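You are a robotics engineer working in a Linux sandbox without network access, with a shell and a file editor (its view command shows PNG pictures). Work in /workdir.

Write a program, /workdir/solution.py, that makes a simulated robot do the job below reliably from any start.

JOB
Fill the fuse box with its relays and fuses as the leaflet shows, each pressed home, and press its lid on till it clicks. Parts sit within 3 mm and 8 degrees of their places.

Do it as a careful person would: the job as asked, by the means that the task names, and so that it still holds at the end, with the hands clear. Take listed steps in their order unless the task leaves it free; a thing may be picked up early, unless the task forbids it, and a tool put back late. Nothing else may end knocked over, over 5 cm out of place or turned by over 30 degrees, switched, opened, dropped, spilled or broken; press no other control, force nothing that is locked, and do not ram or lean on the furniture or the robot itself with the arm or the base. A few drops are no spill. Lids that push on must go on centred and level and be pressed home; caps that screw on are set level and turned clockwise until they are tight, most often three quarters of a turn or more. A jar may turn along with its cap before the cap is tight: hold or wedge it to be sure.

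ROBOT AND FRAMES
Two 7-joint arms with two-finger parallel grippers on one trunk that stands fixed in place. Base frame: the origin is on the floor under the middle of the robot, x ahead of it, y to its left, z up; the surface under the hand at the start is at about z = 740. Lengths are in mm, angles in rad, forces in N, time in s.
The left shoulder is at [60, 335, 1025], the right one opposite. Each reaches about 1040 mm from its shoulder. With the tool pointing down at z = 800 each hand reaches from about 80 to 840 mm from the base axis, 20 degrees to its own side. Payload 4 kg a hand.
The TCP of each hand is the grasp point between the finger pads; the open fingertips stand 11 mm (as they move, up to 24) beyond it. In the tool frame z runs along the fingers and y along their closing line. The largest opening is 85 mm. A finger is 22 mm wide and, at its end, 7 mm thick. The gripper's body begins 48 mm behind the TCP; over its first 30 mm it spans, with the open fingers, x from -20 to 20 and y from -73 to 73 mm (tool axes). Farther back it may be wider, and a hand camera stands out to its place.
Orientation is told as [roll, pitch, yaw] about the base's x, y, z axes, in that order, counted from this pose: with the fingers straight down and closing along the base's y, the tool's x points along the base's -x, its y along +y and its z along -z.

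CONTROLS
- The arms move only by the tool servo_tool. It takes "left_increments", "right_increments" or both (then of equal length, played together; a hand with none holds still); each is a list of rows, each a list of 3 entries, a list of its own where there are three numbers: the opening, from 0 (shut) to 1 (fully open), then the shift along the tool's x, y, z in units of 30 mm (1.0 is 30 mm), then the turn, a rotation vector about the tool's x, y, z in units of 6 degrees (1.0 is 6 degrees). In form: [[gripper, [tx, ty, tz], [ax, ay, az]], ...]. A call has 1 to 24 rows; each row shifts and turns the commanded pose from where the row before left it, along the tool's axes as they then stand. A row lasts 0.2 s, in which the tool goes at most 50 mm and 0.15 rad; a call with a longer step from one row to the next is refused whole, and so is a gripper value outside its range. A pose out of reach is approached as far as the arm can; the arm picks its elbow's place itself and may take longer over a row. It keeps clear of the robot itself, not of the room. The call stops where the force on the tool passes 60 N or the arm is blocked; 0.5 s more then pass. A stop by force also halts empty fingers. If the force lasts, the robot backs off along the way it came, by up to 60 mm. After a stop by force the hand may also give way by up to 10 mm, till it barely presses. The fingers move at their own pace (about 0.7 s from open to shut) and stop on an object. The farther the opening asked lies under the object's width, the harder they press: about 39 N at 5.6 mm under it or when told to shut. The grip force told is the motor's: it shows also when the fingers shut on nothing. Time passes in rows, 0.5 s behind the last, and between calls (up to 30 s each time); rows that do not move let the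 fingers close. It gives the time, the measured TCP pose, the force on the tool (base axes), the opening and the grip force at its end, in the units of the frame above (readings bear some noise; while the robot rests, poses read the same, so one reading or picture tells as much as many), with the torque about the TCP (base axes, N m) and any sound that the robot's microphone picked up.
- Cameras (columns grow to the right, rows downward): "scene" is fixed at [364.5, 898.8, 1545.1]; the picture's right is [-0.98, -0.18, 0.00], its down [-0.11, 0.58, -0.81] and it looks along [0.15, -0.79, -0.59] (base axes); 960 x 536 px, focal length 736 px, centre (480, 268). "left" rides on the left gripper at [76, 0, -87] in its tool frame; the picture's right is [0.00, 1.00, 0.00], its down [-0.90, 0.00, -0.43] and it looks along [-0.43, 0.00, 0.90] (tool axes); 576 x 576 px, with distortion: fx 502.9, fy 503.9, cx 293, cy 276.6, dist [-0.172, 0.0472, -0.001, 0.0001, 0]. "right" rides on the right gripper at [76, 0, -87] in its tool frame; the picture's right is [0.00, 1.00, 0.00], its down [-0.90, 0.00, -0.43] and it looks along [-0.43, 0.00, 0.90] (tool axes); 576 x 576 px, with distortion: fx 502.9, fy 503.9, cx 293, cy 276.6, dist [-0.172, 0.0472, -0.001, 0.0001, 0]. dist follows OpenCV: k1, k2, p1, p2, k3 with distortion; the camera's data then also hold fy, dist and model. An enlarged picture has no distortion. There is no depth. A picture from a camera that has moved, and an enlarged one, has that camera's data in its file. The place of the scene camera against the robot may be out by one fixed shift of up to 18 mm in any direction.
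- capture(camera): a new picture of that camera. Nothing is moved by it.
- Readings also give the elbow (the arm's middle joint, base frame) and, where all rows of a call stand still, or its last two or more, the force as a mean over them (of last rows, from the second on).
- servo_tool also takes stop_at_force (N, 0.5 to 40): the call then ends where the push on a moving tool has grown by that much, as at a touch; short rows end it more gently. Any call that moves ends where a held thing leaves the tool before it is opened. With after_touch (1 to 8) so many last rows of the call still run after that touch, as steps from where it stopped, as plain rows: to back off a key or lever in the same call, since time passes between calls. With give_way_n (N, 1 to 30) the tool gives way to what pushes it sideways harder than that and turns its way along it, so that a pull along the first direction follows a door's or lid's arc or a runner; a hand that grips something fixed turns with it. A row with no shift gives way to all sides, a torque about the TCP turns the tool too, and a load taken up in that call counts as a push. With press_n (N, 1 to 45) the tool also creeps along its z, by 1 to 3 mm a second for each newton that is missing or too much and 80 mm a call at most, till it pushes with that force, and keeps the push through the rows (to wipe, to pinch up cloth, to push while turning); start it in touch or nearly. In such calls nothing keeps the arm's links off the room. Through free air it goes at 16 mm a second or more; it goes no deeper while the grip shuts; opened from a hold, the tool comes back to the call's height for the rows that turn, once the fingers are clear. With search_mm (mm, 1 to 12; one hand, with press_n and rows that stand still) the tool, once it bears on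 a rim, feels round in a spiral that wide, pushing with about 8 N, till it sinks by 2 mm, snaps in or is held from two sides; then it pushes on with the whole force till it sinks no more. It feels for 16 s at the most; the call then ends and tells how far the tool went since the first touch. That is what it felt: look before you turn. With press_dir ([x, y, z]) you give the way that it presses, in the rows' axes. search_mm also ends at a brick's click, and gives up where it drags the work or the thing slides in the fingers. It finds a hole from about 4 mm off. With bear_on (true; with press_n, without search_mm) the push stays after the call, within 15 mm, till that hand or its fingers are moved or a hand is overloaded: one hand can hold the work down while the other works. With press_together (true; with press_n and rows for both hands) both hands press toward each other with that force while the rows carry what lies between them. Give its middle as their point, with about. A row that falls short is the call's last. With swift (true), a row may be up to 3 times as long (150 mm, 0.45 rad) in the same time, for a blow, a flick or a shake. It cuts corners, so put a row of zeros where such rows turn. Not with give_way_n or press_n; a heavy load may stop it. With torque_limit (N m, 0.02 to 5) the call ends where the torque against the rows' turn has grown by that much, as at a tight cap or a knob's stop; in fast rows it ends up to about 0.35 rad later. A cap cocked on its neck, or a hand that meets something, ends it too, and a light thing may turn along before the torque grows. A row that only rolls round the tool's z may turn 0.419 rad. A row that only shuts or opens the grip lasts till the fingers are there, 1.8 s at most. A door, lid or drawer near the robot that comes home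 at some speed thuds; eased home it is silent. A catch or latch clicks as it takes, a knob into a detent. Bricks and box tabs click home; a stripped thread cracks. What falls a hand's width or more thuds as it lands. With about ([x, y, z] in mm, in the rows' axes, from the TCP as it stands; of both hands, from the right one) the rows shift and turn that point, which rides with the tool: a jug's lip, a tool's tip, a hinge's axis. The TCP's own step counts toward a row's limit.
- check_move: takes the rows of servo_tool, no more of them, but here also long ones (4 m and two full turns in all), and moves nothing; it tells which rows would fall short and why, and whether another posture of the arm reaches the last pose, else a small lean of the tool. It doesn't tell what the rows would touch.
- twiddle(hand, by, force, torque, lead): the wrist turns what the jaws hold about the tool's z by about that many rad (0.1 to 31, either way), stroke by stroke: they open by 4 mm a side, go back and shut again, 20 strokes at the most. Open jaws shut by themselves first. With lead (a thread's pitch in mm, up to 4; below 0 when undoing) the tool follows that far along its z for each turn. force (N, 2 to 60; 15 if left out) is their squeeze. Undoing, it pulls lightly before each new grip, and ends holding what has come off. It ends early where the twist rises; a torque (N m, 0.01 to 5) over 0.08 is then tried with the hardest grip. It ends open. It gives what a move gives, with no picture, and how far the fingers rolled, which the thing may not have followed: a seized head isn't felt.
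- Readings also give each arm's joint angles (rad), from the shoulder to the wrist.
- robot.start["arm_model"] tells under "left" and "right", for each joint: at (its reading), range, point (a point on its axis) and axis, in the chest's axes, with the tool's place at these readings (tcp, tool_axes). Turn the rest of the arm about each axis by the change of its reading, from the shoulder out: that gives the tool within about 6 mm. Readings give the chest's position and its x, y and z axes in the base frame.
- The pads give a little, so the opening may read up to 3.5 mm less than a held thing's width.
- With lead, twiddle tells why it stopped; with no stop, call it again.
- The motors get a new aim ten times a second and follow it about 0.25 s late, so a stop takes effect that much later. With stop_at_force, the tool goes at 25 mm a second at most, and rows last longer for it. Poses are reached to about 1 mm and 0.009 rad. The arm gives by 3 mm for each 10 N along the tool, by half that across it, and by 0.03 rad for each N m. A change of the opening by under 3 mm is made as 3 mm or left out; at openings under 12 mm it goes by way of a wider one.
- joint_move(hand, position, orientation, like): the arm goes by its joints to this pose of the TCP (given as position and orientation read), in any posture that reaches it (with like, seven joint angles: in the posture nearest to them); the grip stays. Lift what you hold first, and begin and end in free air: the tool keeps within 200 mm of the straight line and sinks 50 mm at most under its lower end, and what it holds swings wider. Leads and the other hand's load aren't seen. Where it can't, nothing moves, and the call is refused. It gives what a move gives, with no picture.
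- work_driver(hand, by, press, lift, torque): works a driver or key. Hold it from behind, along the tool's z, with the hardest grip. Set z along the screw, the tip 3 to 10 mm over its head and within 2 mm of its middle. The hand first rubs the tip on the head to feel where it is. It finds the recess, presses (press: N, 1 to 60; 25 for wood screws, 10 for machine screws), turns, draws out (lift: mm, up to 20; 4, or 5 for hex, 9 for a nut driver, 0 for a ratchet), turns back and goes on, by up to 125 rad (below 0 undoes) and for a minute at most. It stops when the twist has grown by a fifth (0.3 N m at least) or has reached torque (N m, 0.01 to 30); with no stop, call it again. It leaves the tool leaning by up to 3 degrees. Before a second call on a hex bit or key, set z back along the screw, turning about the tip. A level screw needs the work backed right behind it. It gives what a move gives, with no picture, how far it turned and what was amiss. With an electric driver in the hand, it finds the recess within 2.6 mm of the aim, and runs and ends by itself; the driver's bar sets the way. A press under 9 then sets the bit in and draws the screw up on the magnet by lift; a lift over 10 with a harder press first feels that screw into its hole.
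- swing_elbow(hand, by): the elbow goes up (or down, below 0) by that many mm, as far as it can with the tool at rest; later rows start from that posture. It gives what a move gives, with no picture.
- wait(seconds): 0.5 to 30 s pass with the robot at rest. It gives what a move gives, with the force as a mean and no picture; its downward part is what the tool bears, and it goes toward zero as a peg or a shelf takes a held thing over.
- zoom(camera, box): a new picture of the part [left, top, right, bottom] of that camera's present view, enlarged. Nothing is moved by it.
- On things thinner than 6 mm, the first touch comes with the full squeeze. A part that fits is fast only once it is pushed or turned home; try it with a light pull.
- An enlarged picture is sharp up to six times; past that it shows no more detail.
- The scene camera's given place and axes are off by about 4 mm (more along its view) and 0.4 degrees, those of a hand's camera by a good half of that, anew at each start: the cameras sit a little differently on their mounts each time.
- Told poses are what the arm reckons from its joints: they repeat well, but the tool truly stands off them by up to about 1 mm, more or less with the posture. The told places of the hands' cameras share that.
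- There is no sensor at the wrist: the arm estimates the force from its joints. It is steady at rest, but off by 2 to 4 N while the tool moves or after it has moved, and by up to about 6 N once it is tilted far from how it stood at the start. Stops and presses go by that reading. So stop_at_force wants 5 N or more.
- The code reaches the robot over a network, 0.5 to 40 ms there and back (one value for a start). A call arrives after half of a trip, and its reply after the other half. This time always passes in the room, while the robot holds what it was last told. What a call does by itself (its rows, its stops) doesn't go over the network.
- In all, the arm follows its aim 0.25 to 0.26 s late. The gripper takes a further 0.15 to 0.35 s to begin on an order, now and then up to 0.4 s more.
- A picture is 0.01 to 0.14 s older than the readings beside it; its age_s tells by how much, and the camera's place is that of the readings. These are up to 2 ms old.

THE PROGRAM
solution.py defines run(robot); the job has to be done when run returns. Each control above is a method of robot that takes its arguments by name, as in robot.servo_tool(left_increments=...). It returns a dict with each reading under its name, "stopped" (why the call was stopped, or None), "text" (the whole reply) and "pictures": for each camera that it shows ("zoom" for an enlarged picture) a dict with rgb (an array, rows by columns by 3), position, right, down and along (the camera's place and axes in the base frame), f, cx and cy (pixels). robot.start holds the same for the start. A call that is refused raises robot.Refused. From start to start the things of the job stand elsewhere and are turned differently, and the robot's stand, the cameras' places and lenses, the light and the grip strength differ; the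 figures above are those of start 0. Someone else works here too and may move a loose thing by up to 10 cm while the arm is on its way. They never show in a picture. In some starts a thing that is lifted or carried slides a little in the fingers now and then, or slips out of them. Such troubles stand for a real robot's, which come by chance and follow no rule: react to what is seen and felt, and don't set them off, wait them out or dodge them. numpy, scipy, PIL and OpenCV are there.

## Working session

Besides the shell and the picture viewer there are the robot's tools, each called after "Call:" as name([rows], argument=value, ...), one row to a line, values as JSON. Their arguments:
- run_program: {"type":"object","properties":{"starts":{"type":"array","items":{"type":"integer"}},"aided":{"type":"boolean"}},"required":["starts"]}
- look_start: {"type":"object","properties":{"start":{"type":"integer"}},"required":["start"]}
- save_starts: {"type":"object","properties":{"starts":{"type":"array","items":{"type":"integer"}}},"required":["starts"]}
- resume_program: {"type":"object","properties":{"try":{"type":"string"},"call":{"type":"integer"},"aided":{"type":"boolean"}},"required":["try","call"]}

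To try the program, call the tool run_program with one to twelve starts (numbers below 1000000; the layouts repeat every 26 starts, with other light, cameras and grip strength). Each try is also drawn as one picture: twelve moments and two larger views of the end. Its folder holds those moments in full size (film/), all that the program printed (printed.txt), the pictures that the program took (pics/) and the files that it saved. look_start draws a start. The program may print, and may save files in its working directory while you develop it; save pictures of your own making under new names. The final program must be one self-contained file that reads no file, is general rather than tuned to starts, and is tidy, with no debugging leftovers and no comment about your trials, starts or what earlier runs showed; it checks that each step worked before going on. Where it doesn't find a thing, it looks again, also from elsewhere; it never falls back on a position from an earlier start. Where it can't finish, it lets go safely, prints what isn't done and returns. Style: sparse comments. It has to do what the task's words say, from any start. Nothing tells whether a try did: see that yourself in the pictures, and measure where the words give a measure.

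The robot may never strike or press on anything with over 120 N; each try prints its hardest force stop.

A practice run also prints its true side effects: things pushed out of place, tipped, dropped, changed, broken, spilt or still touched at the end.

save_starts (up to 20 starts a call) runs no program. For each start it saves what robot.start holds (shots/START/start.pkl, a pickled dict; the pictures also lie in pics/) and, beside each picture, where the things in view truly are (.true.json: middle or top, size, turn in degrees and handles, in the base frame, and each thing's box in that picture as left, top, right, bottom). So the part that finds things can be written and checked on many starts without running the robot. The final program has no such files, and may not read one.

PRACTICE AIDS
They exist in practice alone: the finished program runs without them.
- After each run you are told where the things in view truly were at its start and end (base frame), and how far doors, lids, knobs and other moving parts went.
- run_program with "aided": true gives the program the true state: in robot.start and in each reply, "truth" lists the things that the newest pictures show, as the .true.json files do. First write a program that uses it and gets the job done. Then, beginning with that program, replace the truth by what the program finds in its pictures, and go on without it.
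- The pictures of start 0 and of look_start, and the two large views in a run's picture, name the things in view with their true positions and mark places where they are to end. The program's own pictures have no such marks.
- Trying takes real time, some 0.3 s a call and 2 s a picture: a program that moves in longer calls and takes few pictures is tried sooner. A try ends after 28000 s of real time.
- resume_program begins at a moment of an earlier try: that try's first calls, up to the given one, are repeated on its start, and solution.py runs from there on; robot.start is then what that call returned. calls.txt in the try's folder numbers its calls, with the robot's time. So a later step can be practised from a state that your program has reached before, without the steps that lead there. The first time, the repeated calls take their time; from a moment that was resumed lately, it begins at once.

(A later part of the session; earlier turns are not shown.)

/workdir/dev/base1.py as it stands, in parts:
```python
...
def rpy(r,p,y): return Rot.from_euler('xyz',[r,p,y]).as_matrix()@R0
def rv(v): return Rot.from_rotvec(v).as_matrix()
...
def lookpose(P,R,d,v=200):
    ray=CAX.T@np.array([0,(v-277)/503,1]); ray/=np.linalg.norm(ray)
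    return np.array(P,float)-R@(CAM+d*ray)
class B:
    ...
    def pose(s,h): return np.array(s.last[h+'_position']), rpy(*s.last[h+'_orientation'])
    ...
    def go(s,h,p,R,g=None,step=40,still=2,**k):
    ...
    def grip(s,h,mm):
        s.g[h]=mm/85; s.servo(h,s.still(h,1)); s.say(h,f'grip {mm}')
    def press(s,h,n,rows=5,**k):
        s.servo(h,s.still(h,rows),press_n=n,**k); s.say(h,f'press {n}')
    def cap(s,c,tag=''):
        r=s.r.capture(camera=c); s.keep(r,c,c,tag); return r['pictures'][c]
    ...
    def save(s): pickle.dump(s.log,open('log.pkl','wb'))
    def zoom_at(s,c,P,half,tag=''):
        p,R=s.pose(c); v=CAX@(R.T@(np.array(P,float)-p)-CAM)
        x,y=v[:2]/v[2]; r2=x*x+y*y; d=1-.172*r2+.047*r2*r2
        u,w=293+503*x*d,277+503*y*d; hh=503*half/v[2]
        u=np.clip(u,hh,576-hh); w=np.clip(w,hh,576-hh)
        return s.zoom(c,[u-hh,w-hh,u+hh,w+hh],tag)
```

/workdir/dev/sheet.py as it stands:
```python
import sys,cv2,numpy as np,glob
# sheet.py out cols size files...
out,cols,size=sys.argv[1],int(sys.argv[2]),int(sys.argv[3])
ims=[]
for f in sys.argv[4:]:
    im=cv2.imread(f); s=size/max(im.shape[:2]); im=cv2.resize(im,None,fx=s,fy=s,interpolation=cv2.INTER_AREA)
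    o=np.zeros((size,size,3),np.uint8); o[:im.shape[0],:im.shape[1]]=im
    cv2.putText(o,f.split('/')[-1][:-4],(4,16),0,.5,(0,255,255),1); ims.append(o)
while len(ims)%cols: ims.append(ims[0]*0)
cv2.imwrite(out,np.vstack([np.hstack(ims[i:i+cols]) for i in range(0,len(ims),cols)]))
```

Call:
run_program(starts=[0], aided=true)

```text
start 0: the program ran to its end; ended at 67 s after 55 calls; force stops 0; side effects: fb relay4 is still touched; picture: runs/013_start0/film.png
truly, at the start (base frame, mm): black cube relay middle [742.0, -131.0, 754.0], turned 63.0 degrees; green cube relay middle [737.0, 131.0, 754.0], turned -18.0 degrees; black cube relay middle [717.0, -45.0, 762.0], turned 9.0 degrees; grey cube relay middle [663.0, 78.0, 772.0], turned -90.0 degrees; blue slim relay middle [738.0, -226.0, 748.0], turned 87.0 degrees; brown slim relay middle [711.0, 21.0, 756.0], turned 9.0 degrees; large orange fuse middle [604.0, 58.0, 765.0], turned -90.0 degrees; large red fuse middle [496.0, 154.0, 752.0], turned 34.0 degrees; large green fuse middle [600.0, 177.0, 749.0], turned 114.0 degrees; small red fuse middle [590.0, -59.0, 751.0], turned -79.0 degrees; small blue fuse middle [506.0, 93.0, 751.0], turned -137.0 degrees; small yellow fuse middle [519.0, -58.0, 751.0], turned -31.0 degrees; small white fuse middle [541.0, 187.0, 743.0], turned 141.0 degrees; small red fuse middle [482.0, -138.0, 743.0], turned -96.0 degrees; small purple fuse middle [450.0, -9.0, 743.0], turned 81.0 degrees; small blue fuse middle [486.0, -112.0, 746.0], turned 140.0 degrees
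truly, at the end (base frame, mm): black cube relay middle [742.0, -131.0, 754.0], turned 63.0 degrees; green cube relay middle [737.0, 131.0, 754.0], turned -18.0 degrees; black cube relay middle [717.0, -45.0, 762.0], turned 9.0 degrees; grey cube relay middle [642.0, -258.0, 808.0], turned -90.0 degrees; blue slim relay middle [738.0, -226.0, 748.0], turned 87.0 degrees; brown slim relay middle [711.0, 21.0, 756.0], turned 9.0 degrees; large orange fuse middle [604.0, 58.0, 765.0], turned -90.0 degrees; large red fuse middle [496.0, 154.0, 752.0], turned 34.0 degrees; large green fuse middle [600.0, 177.0, 749.0], turned 114.0 degrees; small red fuse middle [590.0, -59.0, 751.0], turned -79.0 degrees; small blue fuse middle [506.0, 93.0, 751.0], turned -137.0 degrees; small yellow fuse middle [519.0, -58.0, 751.0], turned -31.0 degrees; small white fuse middle [541.0, 187.0, 743.0], turned 141.0 degrees; small red fuse middle [482.0, -138.0, 743.0], turned -96.0 degrees; small purple fuse middle [450.0, -9.0, 743.0], turned 81.0 degrees; small blue fuse middle [486.0, -112.0, 746.0], turned 140.0 degrees
by as much as was asked; the commanded pose now lies on the row's line, as far along as the tool got"}
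   == (-2, 0) [-2.5         0.38073218 11.3570178 ]
 right t 54.2 at [ 639.1 -259.2  837.1] err [-0.6 -0.2 -0. ] [-4.  7. -0.] q7 1.115 w 27.9 39.2 F [0.5, -0.5, -0.3] 
 right t 55.1 at [ 641.9 -257.9  832.8] err [-0.3  0.5 -0.3] [-4.  7. -0.] q7 1.115 w 27.9 39.0 F [0.9, -0.8, 1.3] 
 right t 56.8 at [ 642.  -258.1  830.7] err [0. 0. 0.] [0. 0. 0.] q7 1.117 w 27.9 39.4 F [1.9, -0.4, 1.2] {'stopped in row 6 (right hand)': "the force on the tool changed by as much as was asked; the commanded pose now lies on the row's line, as far along as the tool got"}
   == (0, 1) [-0.2         1.28073218 11.5570178 ]
 right t 57.5 at [ 641.9 -258.2  836.8] err [-0.1 -0.1 -0.3] [ 5. -2. -1.] q7 1.122 w 27.9 38.7 F [0.7, -0.7, 0.5] 
 right t 58.4 at [ 642.  -258.4  833. ] err [-0.2 -1.  -0.1] [ 7. -0. -0.] q7 1.122 w 27.9 38.6 F [1.7, -0.6, 1.1] 
 right t 59.9 at [ 642.4 -258.3  830.8] err [0. 0. 0.] [0. 0. 0.] q7 1.122 w 27.9 38.9 F [0.4, -0.9, 1.7] {'stopped in row 5 (right hand)': "the force on the tool changed by as much as was asked; the commanded pose now lies on the row's line, as far along as the tool got"}
   == (0, 2) [ 0.2         1.08073218 11.6570178 ]
 right t 60.6 at [ 641.8 -257.9  836.9] err [-0.6  0.4 -0.2] [-4. -2. -1.] q7 1.117 w 27.9 38.7 F [0.8, 0.4, 0.0] 
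 right t 61.5 at [ 641.8 -260.3  832.6] err [-0.4  0.1 -0.5] [-4. -2. -1.] q7 1.119 w 27.9 38.6 F [0.5, 0.7, 1.2] 
 right t 63.3 at [ 641.9 -259.9  827.7] err [0. 0. 0.] [0. 0. 0.] q7 1.119 w 27.9 38.6 F [0.8, -0.3, 2.7] {'stopped in row 6 (right hand)': "the force on the tool changed by as much as was asked; the commanded pose now lies on the row's line, as far along as the tool got"}
   == (0, -1) [-0.3        -0.51926782  8.5570178 ]
 right t 64.0 at [ 641.6 -260.1  836.7] err [-0.3 -0.2 -0.4] [-4. -2. -1.] q7 1.121 w 27.9 38.9 F [1.0, -0.4, -0.7] 
 right t 65.0 at [ 642.1 -261.4  832.9] err [-0.1 -0.  -0.2] [-4. -2. -1.] q7 1.124 w 27.9 38.8 F [0.6, 0.6, 0.7] 
 right t 66.5 at [ 642.4 -261.2  830.7] err [0. 0. 0.] [0. 0. 0.] q7 1.124 w 27.9 38.4 F [0.5, -0.1, 1.8] {'stopped in row 5 (right hand)': "the force on the tool changed by as much as was asked; the commanded pose now lies on the row's line, as far along as the tool got"}
   == (0, -2) [ 0.2        -1.81926782 11.5570178 ]
 right t 67.2 at [ 642.  -261.9  837.2] err [-0.4 -0.7  0.1] [-4. -2. -1.] q7 1.126 w 27.9 39.3 F [0.6, 1.0, -0.3]
```

```bash
cd /workdir; grep "==" runs/013_start0/printed.txt; cut -c1-220 runs/013_start0/printed.txt | head -24; python dev/sheet.py view/a.png 4 480 $(ls runs/013_start0/pics/*.png | sed -n 4,19p)
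```

```text
   == (0, 0) [ 0.1        -0.31926782  7.9570178 ]
   == (1, 0) [ 0.         -0.51926782  7.7570178 ]
   == (2, 0) [ 2.2         0.88073218 11.4570178 ]
   == (-1, 0) [ 0.1        -0.71926782  8.0570178 ]
   == (-2, 0) [-2.5         0.38073218 11.3570178 ]
   == (0, 1) [-0.2         1.28073218 11.5570178 ]
   == (0, 2) [ 0.2         1.08073218 11.6570178 ]
   == (0, -1) [-0.3        -0.51926782  8.5570178 ]
   == (0, -2) [ 0.2        -1.81926782 11.5570178 ]
 left t 1.8 at [429.8 259.3 960.3] err [-0.2 -0.7  0.3] [0. 0. 0.] q7 2.688 w 85.2 0.0 F [0.5, 0.6, 0.3] 
[[-2.22044605e-16  1.00000000e+00  0.00000000e+00]
 [ 9.84807753e-01  2.18671248e-16  1.73648178e-01]
 [ 1.73648178e-01  3.85576410e-17 -9.84807753e-01]]
 right t 5.1 at [662.6  73.3 870.3] err [-0.4 -0.6  0.2] [-2. -5.  1.] q7 0.864 w 44.0 0.1 F [-0.3, -0.7, 0.5] 
 right t 8.9 at [663.2  74.2 800.4] err [0.2 0.3 0.3] [-2. -5.  1.] q7 0.845 w 44.0 0.1 F [0.0, 1.2, 2.5] 
grip 0 right t 10.2 at [663.2  74.3 800.7] err [0.2 0.4 0.6] [-2. -5.  1.] q7 0.845 w 27.9 38.7 F [-0.6, 0.6, 2.4] 
 right t 11.7 at [662.5  74.1 860.6] err [-0.5  0.2  0.5] [-2.  2.  0.] q7 0.86 w 27.9 38.9 F [0.3, -1.7, -0.3] 
 right t 14.2 at [429.9 -40.2 900.1] err [-0.1 -0.2  0.1] [-2.  2.  0.] q7 0.51 w 27.9 38.4 F [0.0, 0.0, 0.7] 
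 left t 17.9 at [430.   88.3 917.1] err [ 0.  -0.1  0.5] [1. 1. 1.] q7 2.419 w 85.2 0.0 F [-2.2, 2.6, 1.7] 
 left t 19.4 at [430.1  96.5 878.4] err [ 0.1 -0.8  0.3] [-2.  3. -1.] q7 2.683 w 85.2 0.2 F [-0.6, 3.2, 1.9] 
 left t 21.4 at [499.2  73.3 899.2] err [ 0.4 -0.9  0.2] [-2.  0.  3.] q7 2.162 w 85.2 0.0 F [-1.1, 1.6, 2.9] 
 left t 25.1 at [389.5  69.5 898. ] err [37.7  1.1  1.1] [  43.   16. -311.] q7 2.155 w 85.2 0.0 F [-2.4, 1.6, 2.1] {'left hand out of reach, approached as far as the arm can': 'row 7 (row 7: joint 4 at its end (1 is at 
 left t 32.8 at [505.7 167.8 964.3] err [ 75.7 -32.2   4.3] [  46.   18. -309.] q7 -0.511 w 85.2 0.1 F [-1.0, 1.2, 2.2] 
 right t 35.3 at [ 642.  -259.7  879.2] err [-0.2 -0.3  0.1] [-2.  2.  0.] q7 1.121 w 27.9 39.0 F [0.3, 0.7, 0.4] 
 right t 36.6 at [ 641.7 -258.7  835.1] err [-0.5  0.7 -0. ] [-2.  0. -0.] q7 1.108 w 27.9 39.7 F [0.8, -0.1, 1.4] 
T [ 642.2        -259.38073218  819.1429822 ]
 right t 37.6 at [ 641.7 -258.8  833.1] err [-0.5  0.6 -0. ] [-2.  2.  0.] q7 1.107 w 27.9 38.6 F [1.5, -1.1, 2.2] 
 right t 39.7 at [ 642.3 -259.7  827.1] err [0. 0. 0.] [0. 0. 0.] q7 1.108 w 27.9 38.9 F [0.9, -0.8, 3.1] {'stopped in row 6 (right hand)': "the force on the tool changed by as much as was asked; the commanded pose now l
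   == (0, 0) [ 0.1        -0.31926782  7.9570178 ]
 right t 40.4 at [ 642.1 -259.8  837.2] err [-0.2 -0.1  0.1] [-2.  2.  0.] q7 1.112 w 27.9 38.8 F [1.3, 0.4, 0.7] 
 right t 41.4 at [ 643.  -259.6  832.6] err [-0.2 -0.2 -0.5] [-2.  2.  0.] q7 1.112 w 27.9 39.1 F [0.1, -1.1, 1.4] 
 right t 43.3 at [ 642.2 -259.9  826.9] err [0. 0. 0.] [0. 0. 0.] q7 1.112 w 27.9 38.9 F [-1.5, -2.2, 1.9] {'stopped in row 6 (right hand)': "the force on the tool changed by as much as was asked; the commanded pose now 
   == (1, 0) [ 0.         -0.51926782  7.7570178 ]
```

View /workdir/view/a.png

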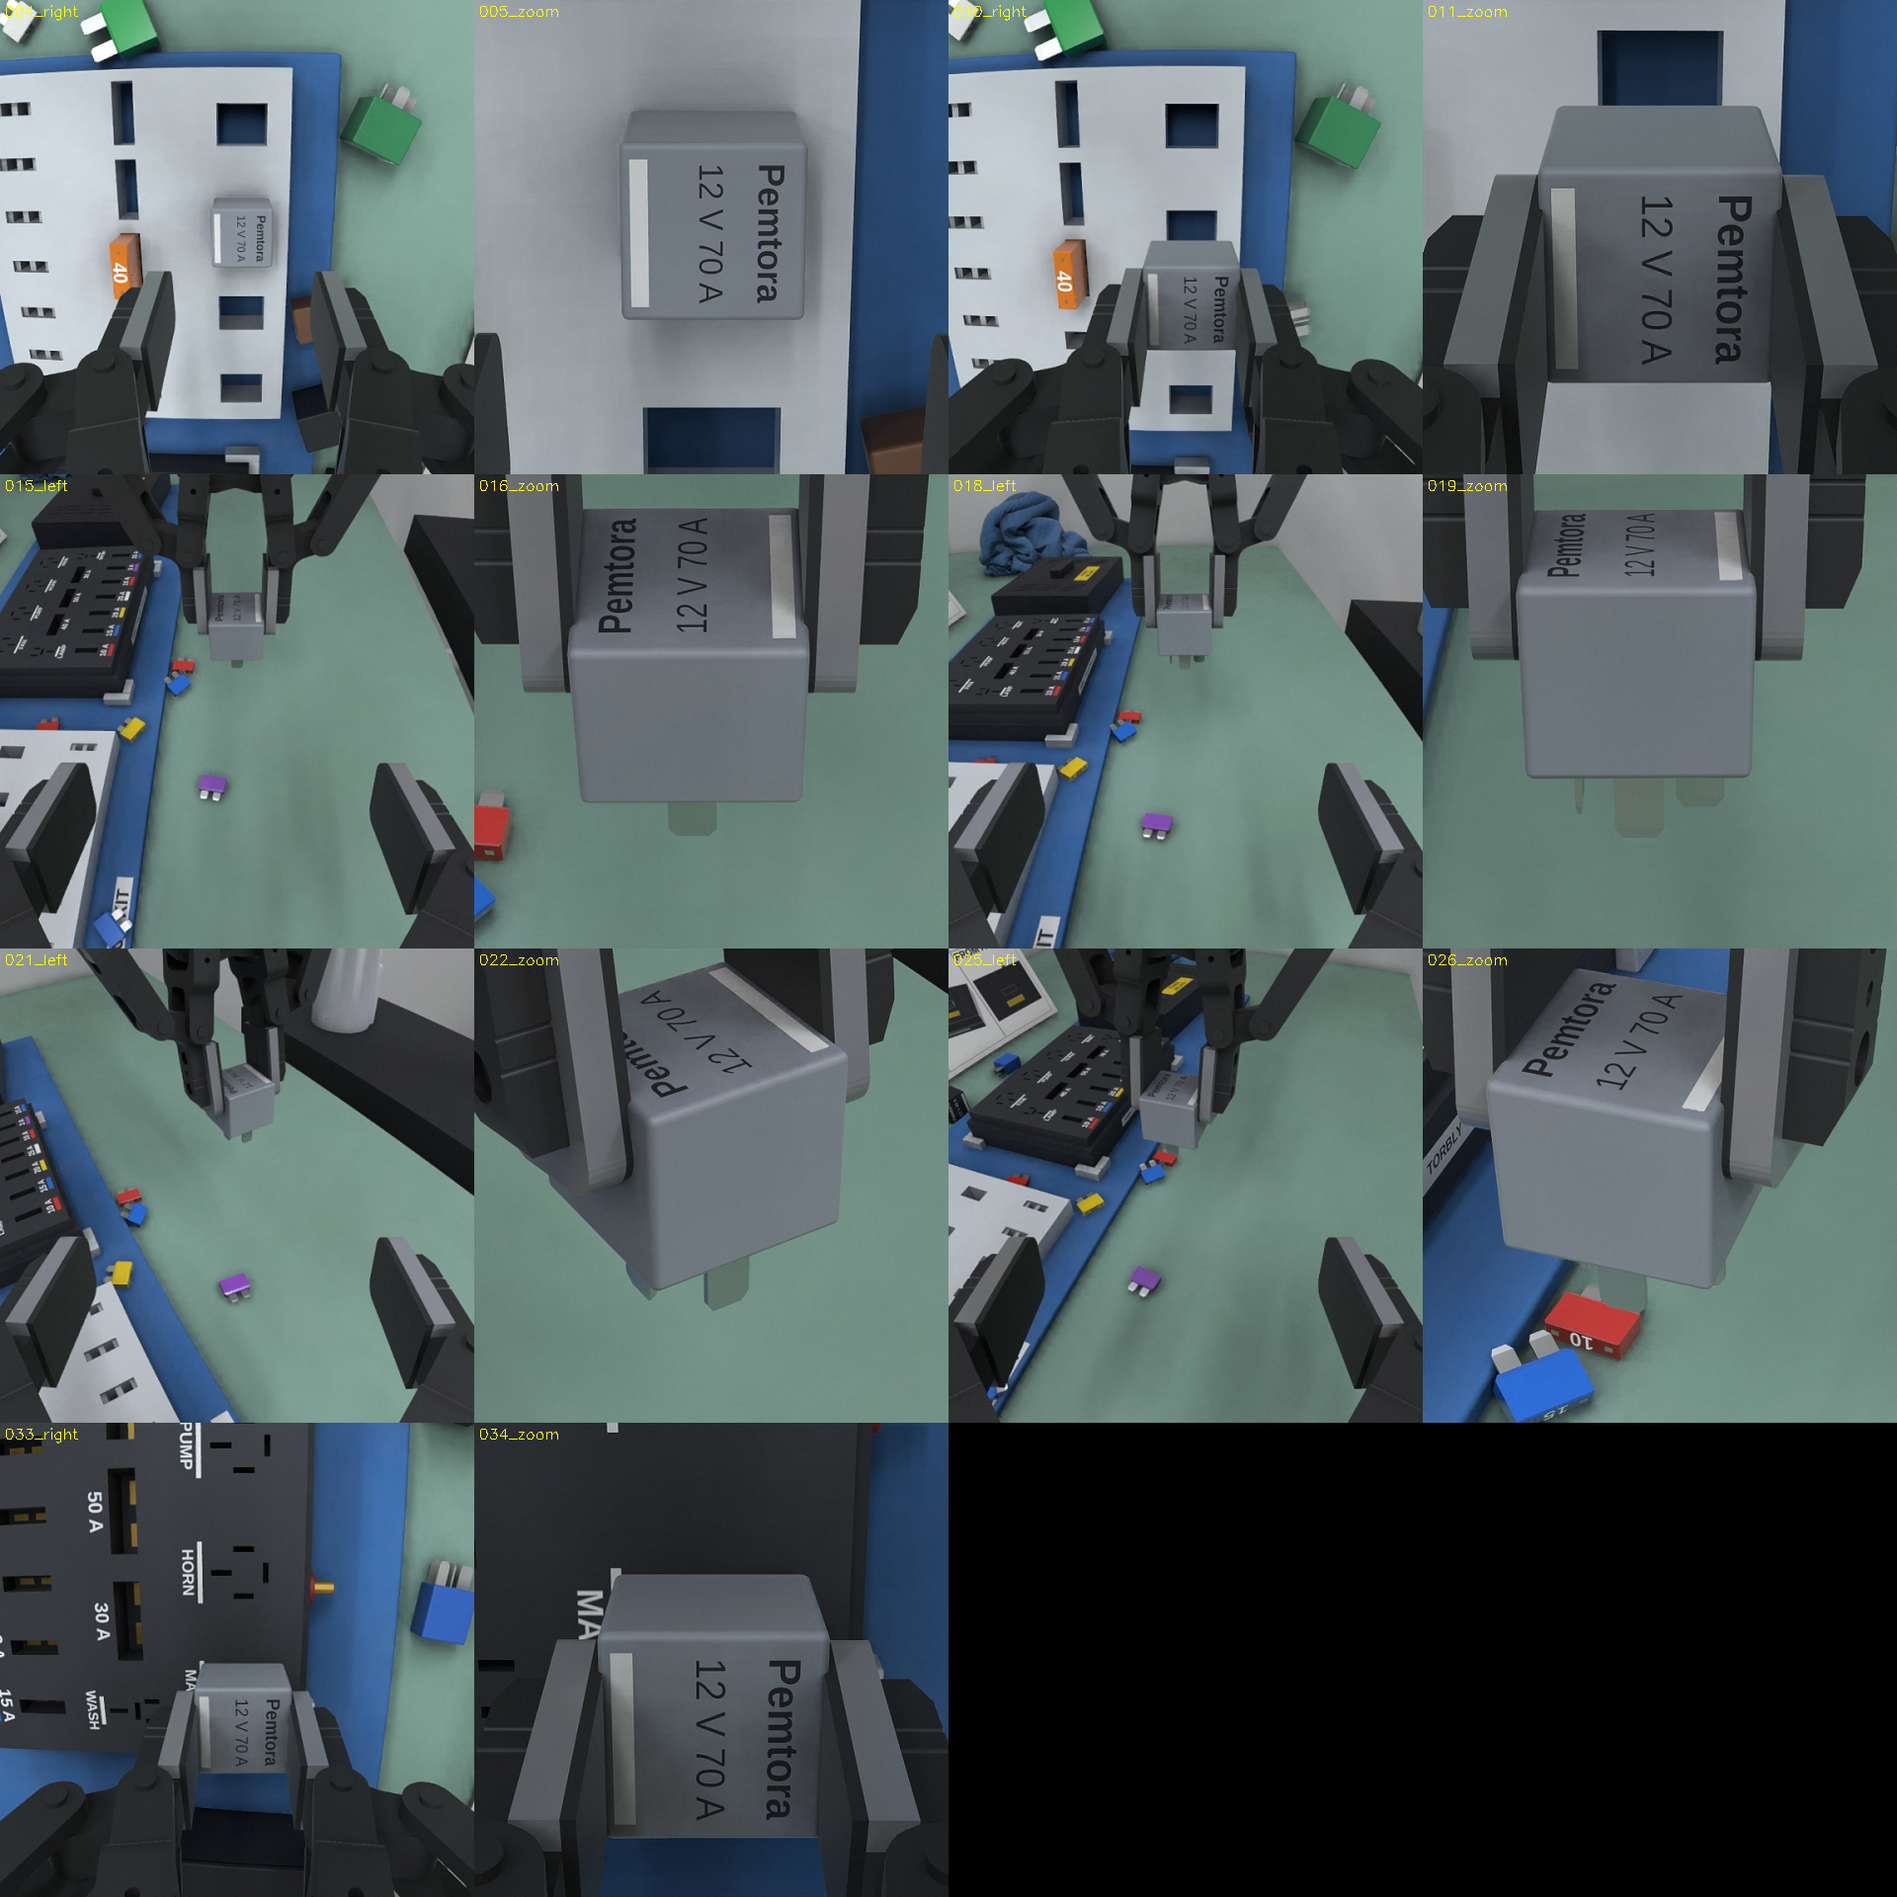

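```bash
cd /workdir; cat > dev/e9.py <<'E'
def run(robot):
    b=B(robot); h='right'
    R=rv([np.radians(10),0,0])@rpy(0,0,-np.pi/2)
    T=np.array([642.2,-259.38,819.14]); b.cmd[h]=(T+[0.2,-1.8,18],R)
    b.go(h,T+[2,1.5,13],R)
    d=(R.T@[0,0,-1]).tolist()
    b.press(h,12,rows=2,search_mm=4,press_dir=d); print(b.last['text'][-600:]); print('  ==',b.pose(h)[0]-T)
    for n in (16,20,24,28,32,36):
        b.press(h,n,rows=6,press_dir=d); print('  ==',n,b.pose(h)[0]-T)
        if 'heard' in b.last: break
    b.grip(h,36)
    b.go(h,T+[0,0,70],R)
    b.zoom_at(h,[642,-255,800],30)
    R=rpy(0,0,-np.pi/2)
    b.go(h,[642.2,-255.3,850],R,g=0)
    b.go(h,[642.2,-255.3,825],R,stop_at_force=6,step=5); print('head',b.pose(h)[0][2]-23.8)
    b.press(h,40,rows=8);  print('head',b.pose(h)[0][2]-23.8)
    b.go(h,[642.2,-255.3,870],R)
    # large fuse
    head=np.array([604,58,782.])
    p=head+[0,0,-8+24]
    b.go(h,p+[0,0,70],R,g=24)
    b.cap(h,'pre'); b.zoom_at(h,head,35,'pre')
    b.go(h,p,R,step=20,stop_at_force=15)
    b.grip(h,0)
    b.go(h,p+[0,0,80],R,step=20)
    b.zoom_at(h,head+[0,0,70],30,'held')
    T=np.array([598.8-.24+.15,-189.55+40,800.])
    b.go(h,T+[0,0,70],R)
    b.go(h,T+[0,0,38],R)
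    b.zoom_at(h,[599,-150,795],35,'above')
    b.go(h,T+[0,0,0],R,step=5,stop_at_force=6); print('  == touch',b.pose(h)[0])
    for n in (12,16,20,24,28,32,36):
        b.press(h,n,rows=6); print('  ==',n,b.pose(h)[0])
        if 'heard' in b.last: break
    b.grip(h,20)
    b.go(h,T+[0,0,70],R)
    b.zoom_at(h,[599,-150,795],35,'after')
    b.go(h,T+[0,0,40],R,g=0)
    b.go(h,T+[0,0,10],R,stop_at_force=6,step=5); print('head',b.pose(h)[0][2]-23.8)
    b.press(h,40,rows=8);  print('head',b.pose(h)[0][2]-23.8)
    b.go(h,T+[0,0,100],R,g=85)
    b.go(h,T+[-30,0,30],R,g=85,step=20) if 0 else None
    b.cap(h); b.save()
E
cat dev/base1.py dev/e9.py > solution.py
```

```text
(no output)
```

Call:
resume_program(try="013_start0", call=55, aided=true)

```text
start 0: the program ran to its end; ended at 115 s after 34 calls; force stops 0; side effects: none; picture: runs/014_start0/film.png
truly, at the start (base frame, mm): black cube relay middle [742.0, -131.0, 754.0], turned 63.0 degrees; green cube relay middle [737.0, 131.0, 754.0], turned -18.0 degrees; black cube relay middle [717.0, -45.0, 762.0], turned 9.0 degrees; grey cube relay middle [663.0, 78.0, 772.0], turned -90.0 degrees; blue slim relay middle [738.0, -226.0, 748.0], turned 87.0 degrees; brown slim relay middle [711.0, 21.0, 756.0], turned 9.0 degrees; large orange fuse middle [604.0, 58.0, 765.0], turned -90.0 degrees; large red fuse middle [496.0, 154.0, 752.0], turned 34.0 degrees; large green fuse middle [600.0, 177.0, 749.0], turned 114.0 degrees; small red fuse middle [590.0, -59.0, 751.0], turned -79.0 degrees; small blue fuse middle [506.0, 93.0, 751.0], turned -137.0 degrees; small yellow fuse middle [519.0, -58.0, 751.0], turned -31.0 degrees; small white fuse middle [541.0, 187.0, 743.0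], turned 141.0 degrees; small red fuse middle [482.0, -138.0, 743.0], turned -96.0 degrees; small purple fuse middle [450.0, -9.0, 743.0], turned 81.0 degrees; small blue fuse middle [486.0, -112.0, 746.0], turned 140.0 degrees
truly, at the end (base frame, mm): black cube relay middle [742.0, -131.0, 754.0], turned 63.0 degrees; green cube relay middle [737.0, 131.0, 754.0], turned -18.0 degrees; black cube relay middle [717.0, -45.0, 762.0], turned 9.0 degrees; grey cube relay middle [643.0, -256.0, 791.0], turned -90.0 degrees; blue slim relay middle [738.0, -226.0, 748.0], turned 87.0 degrees; brown slim relay middle [711.0, 21.0, 756.0], turned 9.0 degrees; large orange fuse middle [600.0, -149.0, 784.0], turned -90.0 degrees; large red fuse middle [496.0, 154.0, 752.0], turned 34.0 degrees; large green fuse middle [600.0, 178.0, 749.0], turned 114.0 degrees; small red fuse middle [590.0, -59.0, 751.0], turned -79.0 degrees; small blue fuse middle [506.0, 93.0, 751.0], turned -137.0 degrees; small yellow fuse middle [519.0, -58.0, 751.0], turned -31.0 degrees; small white fuse middle [541.0, 187.0, 743.0], turned 141.0 degrees; small red fuse middle [482.0, -138.0, 743.0], turned -96.0 degrees; small purple fuse middle [450.0, -9.0, 743.0], turned 81.0 degrees; small blue fuse middle [486.0, -112.0, 746.0], turned 140.0 degrees
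. 0.] [0. 0. 0.] q7 0.675 w 23.9 0.0 F [-0.7, -1.5, 1.8] {'stopped in row 5 (right hand)': "the force on the tool changed by as much as was asked; the commanded pose now lies on the row's line, as far along as the tool got"}
grip 0 right t 92.5 at [604.3  57.7 789.5] err [ 0.  -0.1  0.3] [0. 0. 0.] q7 0.675 w 8.7 38.5 F [1.2, -1.6, 2.2] 
 right t 94.4 at [603.9  57.8 878.3] err [-0.1 -0.2  0.3] [ 2.  6. -2.] q7 0.721 w 8.7 39.0 F [-0.5, -1.4, -0.2] 
 right t 96.6 at [ 599.1 -149.6  870. ] err [ 0.4 -0.   0. ] [-0. -4. -0.] q7 0.848 w 8.7 38.7 F [0.3, 0.5, 2.0] 
 right t 97.7 at [ 598.6 -149.5  837.9] err [-0.1  0.1 -0.1] [-0. -4. -0.] q7 0.829 w 8.7 38.8 F [1.3, -1.5, 0.3] 
 right t 99.4 at [ 599.1 -149.2  818.8] err [0. 0. 0.] [0. 0. 0.] q7 0.819 w 8.7 38.8 F [1.9, -1.5, -3.2] {'stopped in row 6 (right hand)': "the force on the tool changed by as much as was asked; the commanded pose now lies on the row's line, as far along as the tool got"}
  == touch [ 599.1 -149.2  818.8]
press 12 right t 101.1 at [ 599.2 -149.   813.3] err [0. 0. 0.] [0. 0. 0.] q7 0.817 w 8.7 38.7 F [-2.5, -1.0, 11.0] 
  == 12 [ 599.2 -149.   813.3]
press 16 right t 102.9 at [ 599.4 -149.5  812.2] err [0. 0. 0.] [0. 0. 0.] q7 0.817 w 8.7 38.6 F [-3.3, -1.8, 15.3] 
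  == 16 [ 599.4 -149.5  812.2]
press 20 right t 104.6 at [ 599.5 -149.7  811.8] err [0. 0. 0.] [0. 0. 0.] q7 0.819 w 8.7 39.4 F [-4.2, -3.6, 19.0] 
  == 20 [ 599.5 -149.7  811.8]
press 24 right t 106.3 at [ 599.6 -149.8  808.3] err [0. 0. 0.] [0. 0. 0.] q7 0.815 w 8.7 38.9 F [-5.9, -3.7, 24.6] {'heard': 'snap'}
  == 24 [ 599.6 -149.8  808.3]
grip 20 right t 107.8 at [ 599.5 -149.8  808.3] err [-0.1  0.   0. ] [0. 2. 0.] q7 0.815 w 19.5 0.0 F [0.9, -0.7, 2.3] 
 right t 109.2 at [ 598.3 -149.2  856.2] err [ -0.4   0.4 -13.8] [-2.  3. -0.] q7 0.852 w 19.5 0.0 F [0.2, -0.5, 1.0] 
 right t 110.3 at [ 598.  -149.6  825.9] err [ -0.7  -0.  -14.1] [-2.  5. -0.] q7 0.834 w 0.0 31.8 F [-0.5, 0.4, 0.8] 
 right t 111.3 at [ 598.6 -149.4  825.3] err [0. 0. 0.] [0. 0. 0.] q7 0.836 w 0.0 31.5 F [-0.4, -0.8, 0.5] {'stopped in row 3 (right hand)': "the force on the tool changed by as much as was asked; the commanded pose now lies on the row's line, as far along as the tool got"}
head 801.5
press 40 right t 113.5 at [ 600.6 -149.2  824.6] err [0. 0. 0.] [0. 0. 0.] q7 0.831 w 0.0 28.9 F [-9.6, -6.0, 40.1] 
head 800.8000000000001
 right t 114.8 at [ 596.9 -149.8  875.2] err [ -1.8  -0.2 -24.8] [4. 7. 2.] q7 0.874 w 84.9 0.0 F [1.4, -0.6, 0.2]
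```

```bash
cd /workdir; cut -c1-260 runs/014_start0/printed.txt | head -40; python dev/sheet.py view/a.png 4 480 $(ls runs/014_start0/pics/*.png | tail -8)
```

```text
 right t 68.3 at [ 644.2 -258.8  832.4] err [ 0.  -0.9  0.3] [-4. -2. -1.] q7 1.124 w 27.9 39.2 F [0.3, -1.8, 1.2] 
press 12 right t 72.8 at [ 641.7 -259.8  824.1] err [0. 0. 0.] [0. 0. 0.] q7 1.121 w 27.9 38.7 F [0.0, -0.2, 3.2] {'the right tool went since the first touch': [-2.6, -1.1, -6.6], 'stopped in row 2 (right hand)': 'it sank and bears again, or is held from two s
_ft_force: [0.0, -0.2, 3.2]
right_mean force: [-0.28, -1.44, 8.44]
right_torque: [0.07, -0.03, 0.1]
right_width: 27.9
right_grip_force: 38.7
right_joint angles: [-0.36, 1.019, -0.834, 1.278, 0.592, 1.077, 1.121]
right_elbow: [390.0, -462.1, 1249.1]
right joints allow a turn about the tool's z of: [5.061, -2.269]
the right tool went since the first touch: [-2.6, -1.1, -6.6]
chest position: [0.1, 0.1, 1024.7]
chest axes: [[1.0, 0.0, 0.0], [0.0, 1.0, 0.0], [0.0, 0.0, 1.0]]
stopped in row 2 (right hand): it sank and bears again, or is held from two sides; the commanded pose is now the measured one
  == [-0.5  -0.42  4.96]
press 16 right t 74.5 at [ 641.9 -259.7  823.8] err [0. 0. 0.] [0. 0. 0.] q7 1.122 w 27.9 38.7 F [-4.1, -1.4, 15.7] 
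  == 16 [-0.3  -0.32  4.66]
press 20 right t 76.2 at [ 641.8 -259.7  819.7] err [0. 0. 0.] [0. 0. 0.] q7 1.122 w 27.9 38.9 F [-6.7, -2.4, 19.0] {'heard': 'snap'}
  == 20 [-0.4  -0.32  0.56]
grip 36 right t 78.0 at [ 641.8 -259.7  819.7] err [0. 0. 0.] [0. 0. 0.] q7 1.121 w 36.9 0.0 F [-1.6, -0.9, 2.5] 
 right t 79.3 at [ 642.2 -259.5  878.7] err [  0.   -0.1 -10.4] [-2. -7. -1.] q7 1.145 w 36.9 0.1 F [0.3, -0.9, 1.1] 
 right t 80.7 at [ 642.4 -254.8  839.9] err [  0.2   0.5 -10.1] [ 2. -7. -0.] q7 1.025 w 0.0 31.5 F [1.7, 0.2, 0.3] 
 right t 81.8 at [ 641.2 -255.3  833.1] err [0. 0. 0.] [0. 0. 0.] q7 1.021 w 0.0 31.1 F [0.3, -0.4, 3.2] {'stopped in row 3 (right hand)': "the force on the tool changed by as much as was asked; the commanded pose now lies on the row's line, as far along as th
head 809.3000000000001
press 40 right t 84.0 at [ 642.2 -255.   832.9] err [0. 0. 0.] [0. 0. 0.] q7 1.019 w 0.0 29.3 F [-12.2, -2.3, 40.4] 
head 809.1
 right t 85.1 at [ 642.9 -255.6  846. ] err [  0.7  -0.3 -24. ] [ 0.  5. -0.] q7 1.042 w 0.0 31.0 F [0.5, -1.7, 0.1] 
 right t 87.7 at [604.3  57.7 846. ] err [  0.3  -0.3 -22. ] [ 0.  9. -0.] q7 0.71 w 23.9 0.0 F [0.7, 0.1, 1.3] 
 right t 91.2 at [604.3  57.8 789.2] err [0. 0. 0.] [0. 0. 0.] q7 0.675 w 23.9 0.0 F [-0.7, -1.5, 1.8] {'stopped in row 5 (right hand)': "the force on the tool changed by as much as was asked; the commanded pose now lies on the row's line, as far along as the 
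grip 0 right t 92.5 at [604.3  57.7 789.5] err [ 0.  -0.1  0.3] [0. 0. 0.] q7 0.675 w 8.7 38.5 F [1.2, -1.6, 2.2] 
 right t 94.4 at [603.9  57.8 878.3] err [-0.1 -0.2  0.3] [ 2.  6. -2.] q7 0.721 w 8.7 39.0 F [-0.5, -1.4, -0.2] 
 right t 96.6 at [ 599.1 -149.6  870. ] err [ 0.4 -0.   0. ] [-0. -4. -0.] q7 0.848 w 8.7 38.7 F [0.3, 0.5, 2.0] 
 right t 97.7 at [ 598.6 -149.5  837.9] err [-0.1  0.1 -0.1] [-0. -4. -0.] q7 0.829 w 8.7 38.8 F [1.3, -1.5, 0.3] 
 right t 99.4 at [ 599.1 -149.2  818.8] err [0. 0. 0.] [0. 0. 0.] q7 0.819 w 8.7 38.8 F [1.9, -1.5, -3.2] {'stopped in row 6 (right hand)': "the force on the tool changed by as much as was asked; the commanded pose now lies on the row's line, as far along as t
  == touch [ 599.1 -149.2  818.8]
press 12 right t 101.1 at [ 599.2 -149.   813.3] err [0. 0. 0.] [0. 0. 0.] q7 0.817 w 8.7 38.7 F [-2.5, -1.0, 11.0] 
  == 12 [ 599.2 -149.   813.3]
press 16 right t 102.9 at [ 599.4 -149.5  812.2] err [0. 0. 0.] [0. 0. 0.] q7 0.817 w 8.7 38.6 F [-3.3, -1.8, 15.3] 
  == 16 [ 599.4 -149.5  812.2]
press 20 right t 104.6 at [ 599.5 -149.7  811.8] err [0. 0. 0.] [0. 0. 0.] q7 0.819 w 8.7 39.4 F [-4.2, -3.6, 19.0] 
```

View /workdir/view/a.png

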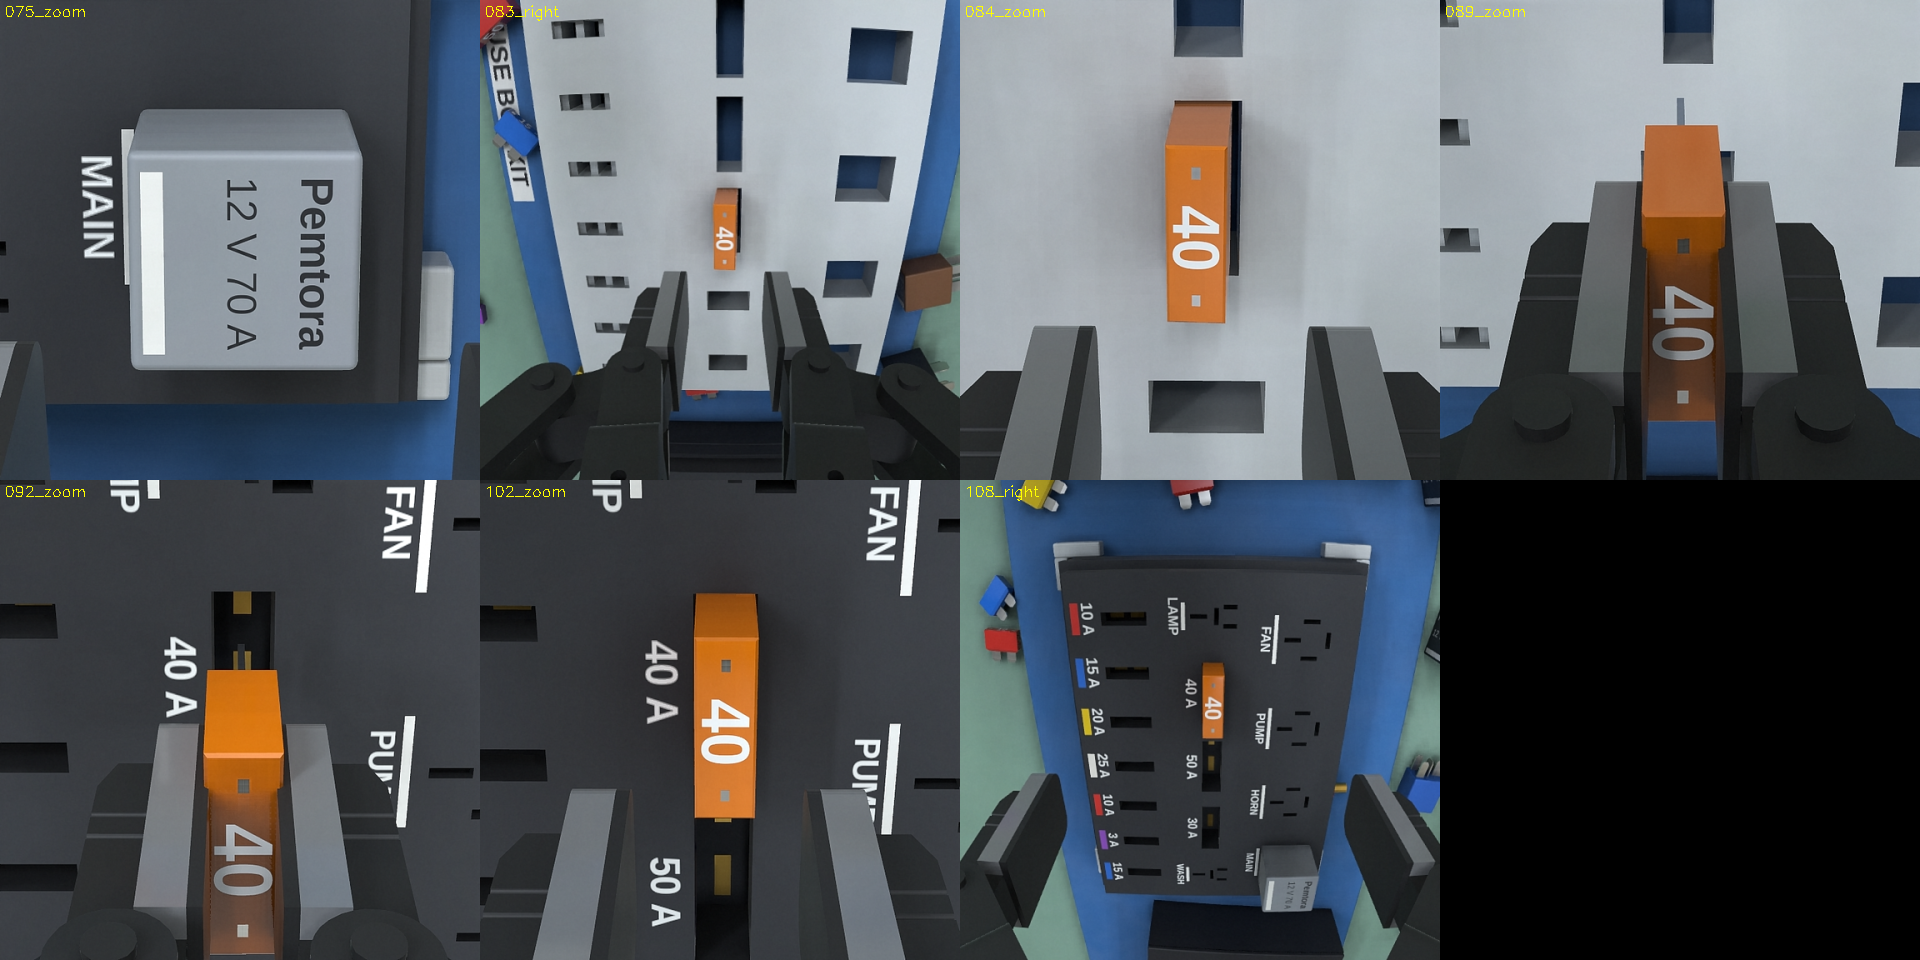

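```bash
cd /workdir; cat > dev/e10.py <<'E'
def run(robot):
    b=B(robot); h='right'
    b.go('left',[430,260,960],rpy(0,0,0))
    c=np.array([618,-437,789.])
    for R,d in ((rpy(0,0,0),300),(rpy(0,0,-np.pi/2),300),(rv([0,-.5,0])@rpy(0,0,0),300),(rv([0,-1.0,0])@rpy(0,0,0),300)):
        b.go(h,lookpose(c,R,d),R); b.cap(h,'lid'); b.zoom_at(h,c,45,'lid')
    b.zoom_at(h,[540,-340,770],45,'lid')
    b.zoom_at(h,[535,-270,770],45,'box')
    b.zoom_at(h,[535,-190,770],45,'box')
    print([t for t in b.log[-1]['truth'] if 'lid' in t['name']],[t for t in b.log[0]['truth'] if 'lid' in t['name']])
    b.save()
E
cat dev/base1.py dev/e10.py > solution.py
```

```text
(no output)
```

Call:
run_program(starts=[0], aided=true)

```text
start 0: the program ran to its end; ended at 13 s after 16 calls; force stops 0; side effects: none; picture: runs/015_start0/film.png
truly, at the start (base frame, mm): black cube relay middle [742.0, -131.0, 754.0], turned 63.0 degrees; green cube relay middle [737.0, 131.0, 754.0], turned -18.0 degrees; black cube relay middle [717.0, -45.0, 762.0], turned 9.0 degrees; grey cube relay middle [663.0, 78.0, 772.0], turned -90.0 degrees; blue slim relay middle [738.0, -226.0, 748.0], turned 87.0 degrees; brown slim relay middle [711.0, 21.0, 756.0], turned 9.0 degrees; large orange fuse middle [604.0, 58.0, 765.0], turned -90.0 degrees; large red fuse middle [496.0, 154.0, 752.0], turned 34.0 degrees; large green fuse middle [600.0, 177.0, 749.0], turned 114.0 degrees; small red fuse middle [590.0, -59.0, 751.0], turned -79.0 degrees; small blue fuse middle [506.0, 93.0, 751.0], turned -137.0 degrees; small yellow fuse middle [519.0, -58.0, 751.0], turned -31.0 degrees; small white fuse middle [541.0, 187.0, 743.0], turned 141.0 degrees; small red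 fuse middle [482.0, -138.0, 743.0], turned -96.0 degrees; small purple fuse middle [450.0, -9.0, 743.0], turned 81.0 degrees; small blue fuse middle [486.0, -112.0, 746.0], turned 140.0 degrees
truly, at the end (base frame, mm): black cube relay middle [742.0, -131.0, 754.0], turned 63.0 degrees; green cube relay middle [737.0, 131.0, 754.0], turned -18.0 degrees; black cube relay middle [717.0, -45.0, 762.0], turned 9.0 degrees; grey cube relay middle [663.0, 78.0, 772.0], turned -90.0 degrees; blue slim relay middle [738.0, -226.0, 748.0], turned 87.0 degrees; brown slim relay middle [711.0, 21.0, 756.0], turned 9.0 degrees; large orange fuse middle [604.0, 58.0, 765.0], turned -90.0 degrees; large red fuse middle [496.0, 154.0, 752.0], turned 34.0 degrees; large green fuse middle [600.0, 177.0, 749.0], turned 114.0 degrees; small red fuse middle [590.0, -59.0, 751.0], turned -79.0 degrees; small blue fuse middle [506.0, 93.0, 751.0], turned -137.0 degrees; small yellow fuse middle [519.0, -58.0, 751.0], turned -31.0 degrees; small white fuse middle [541.0, 187.0, 743.0], turned 141.0 degrees; small purple fuse middle [450.0, -9.0, 743.0], turned 81.0 degrees; fuse box lid middle [618.0, -437.0, 775.0], turned -95.0 degrees; open fuse box middle [605.0, -190.0, 766.0], turned -90.0 degrees
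 left t 1.8 at [429.8 259.3 960.3] err [-0.2 -0.7  0.3] [0. 0. 0.] q7 2.688 w 85.2 0.0 F [0.5, 0.6, 0.3] 
 right t 3.9 at [ 607.4 -437.7  988.8] err [-0.  -0.7 -0.4] [0. 0. 0.] q7 2.784 w 85.2 0.1 F [1.0, -0.3, 1.7] 
 right t 7.3 at [ 617.7 -427.   988.8] err [-0.3 -0.6 -0.4] [-2.  0. -2.] q7 1.328 w 85.2 0.1 F [-0.2, -0.7, 1.0] 
 right t 10.6 at [ 512.5 -437.1  959.3] err [-0.2 -0.1 -0.4] [ 2. -3. -3.] q7 2.368 w 85.2 0.1 F [1.7, 0.0, 1.7] 
 right t 12.6 at [ 468.6 -438.2  913.7] err [24.8 -1.2 25.4] [  3. 183.  -0.] q7 1.517 w 85.2 0.0 F [0.6, -0.3, 1.2] {'right hand out of reach, approached as far as the arm can': 'row 3 (row 3: joint 4 at its end (1 is at the shoulder); short by 11.0 mm and 0.052 rad)'}
[] []
```

```bash
cd /workdir; python dev/sheet.py view/a.png 4 480 $(ls runs/015_start0/pics/*.png | tail -11)
```

```text
(no output)
```

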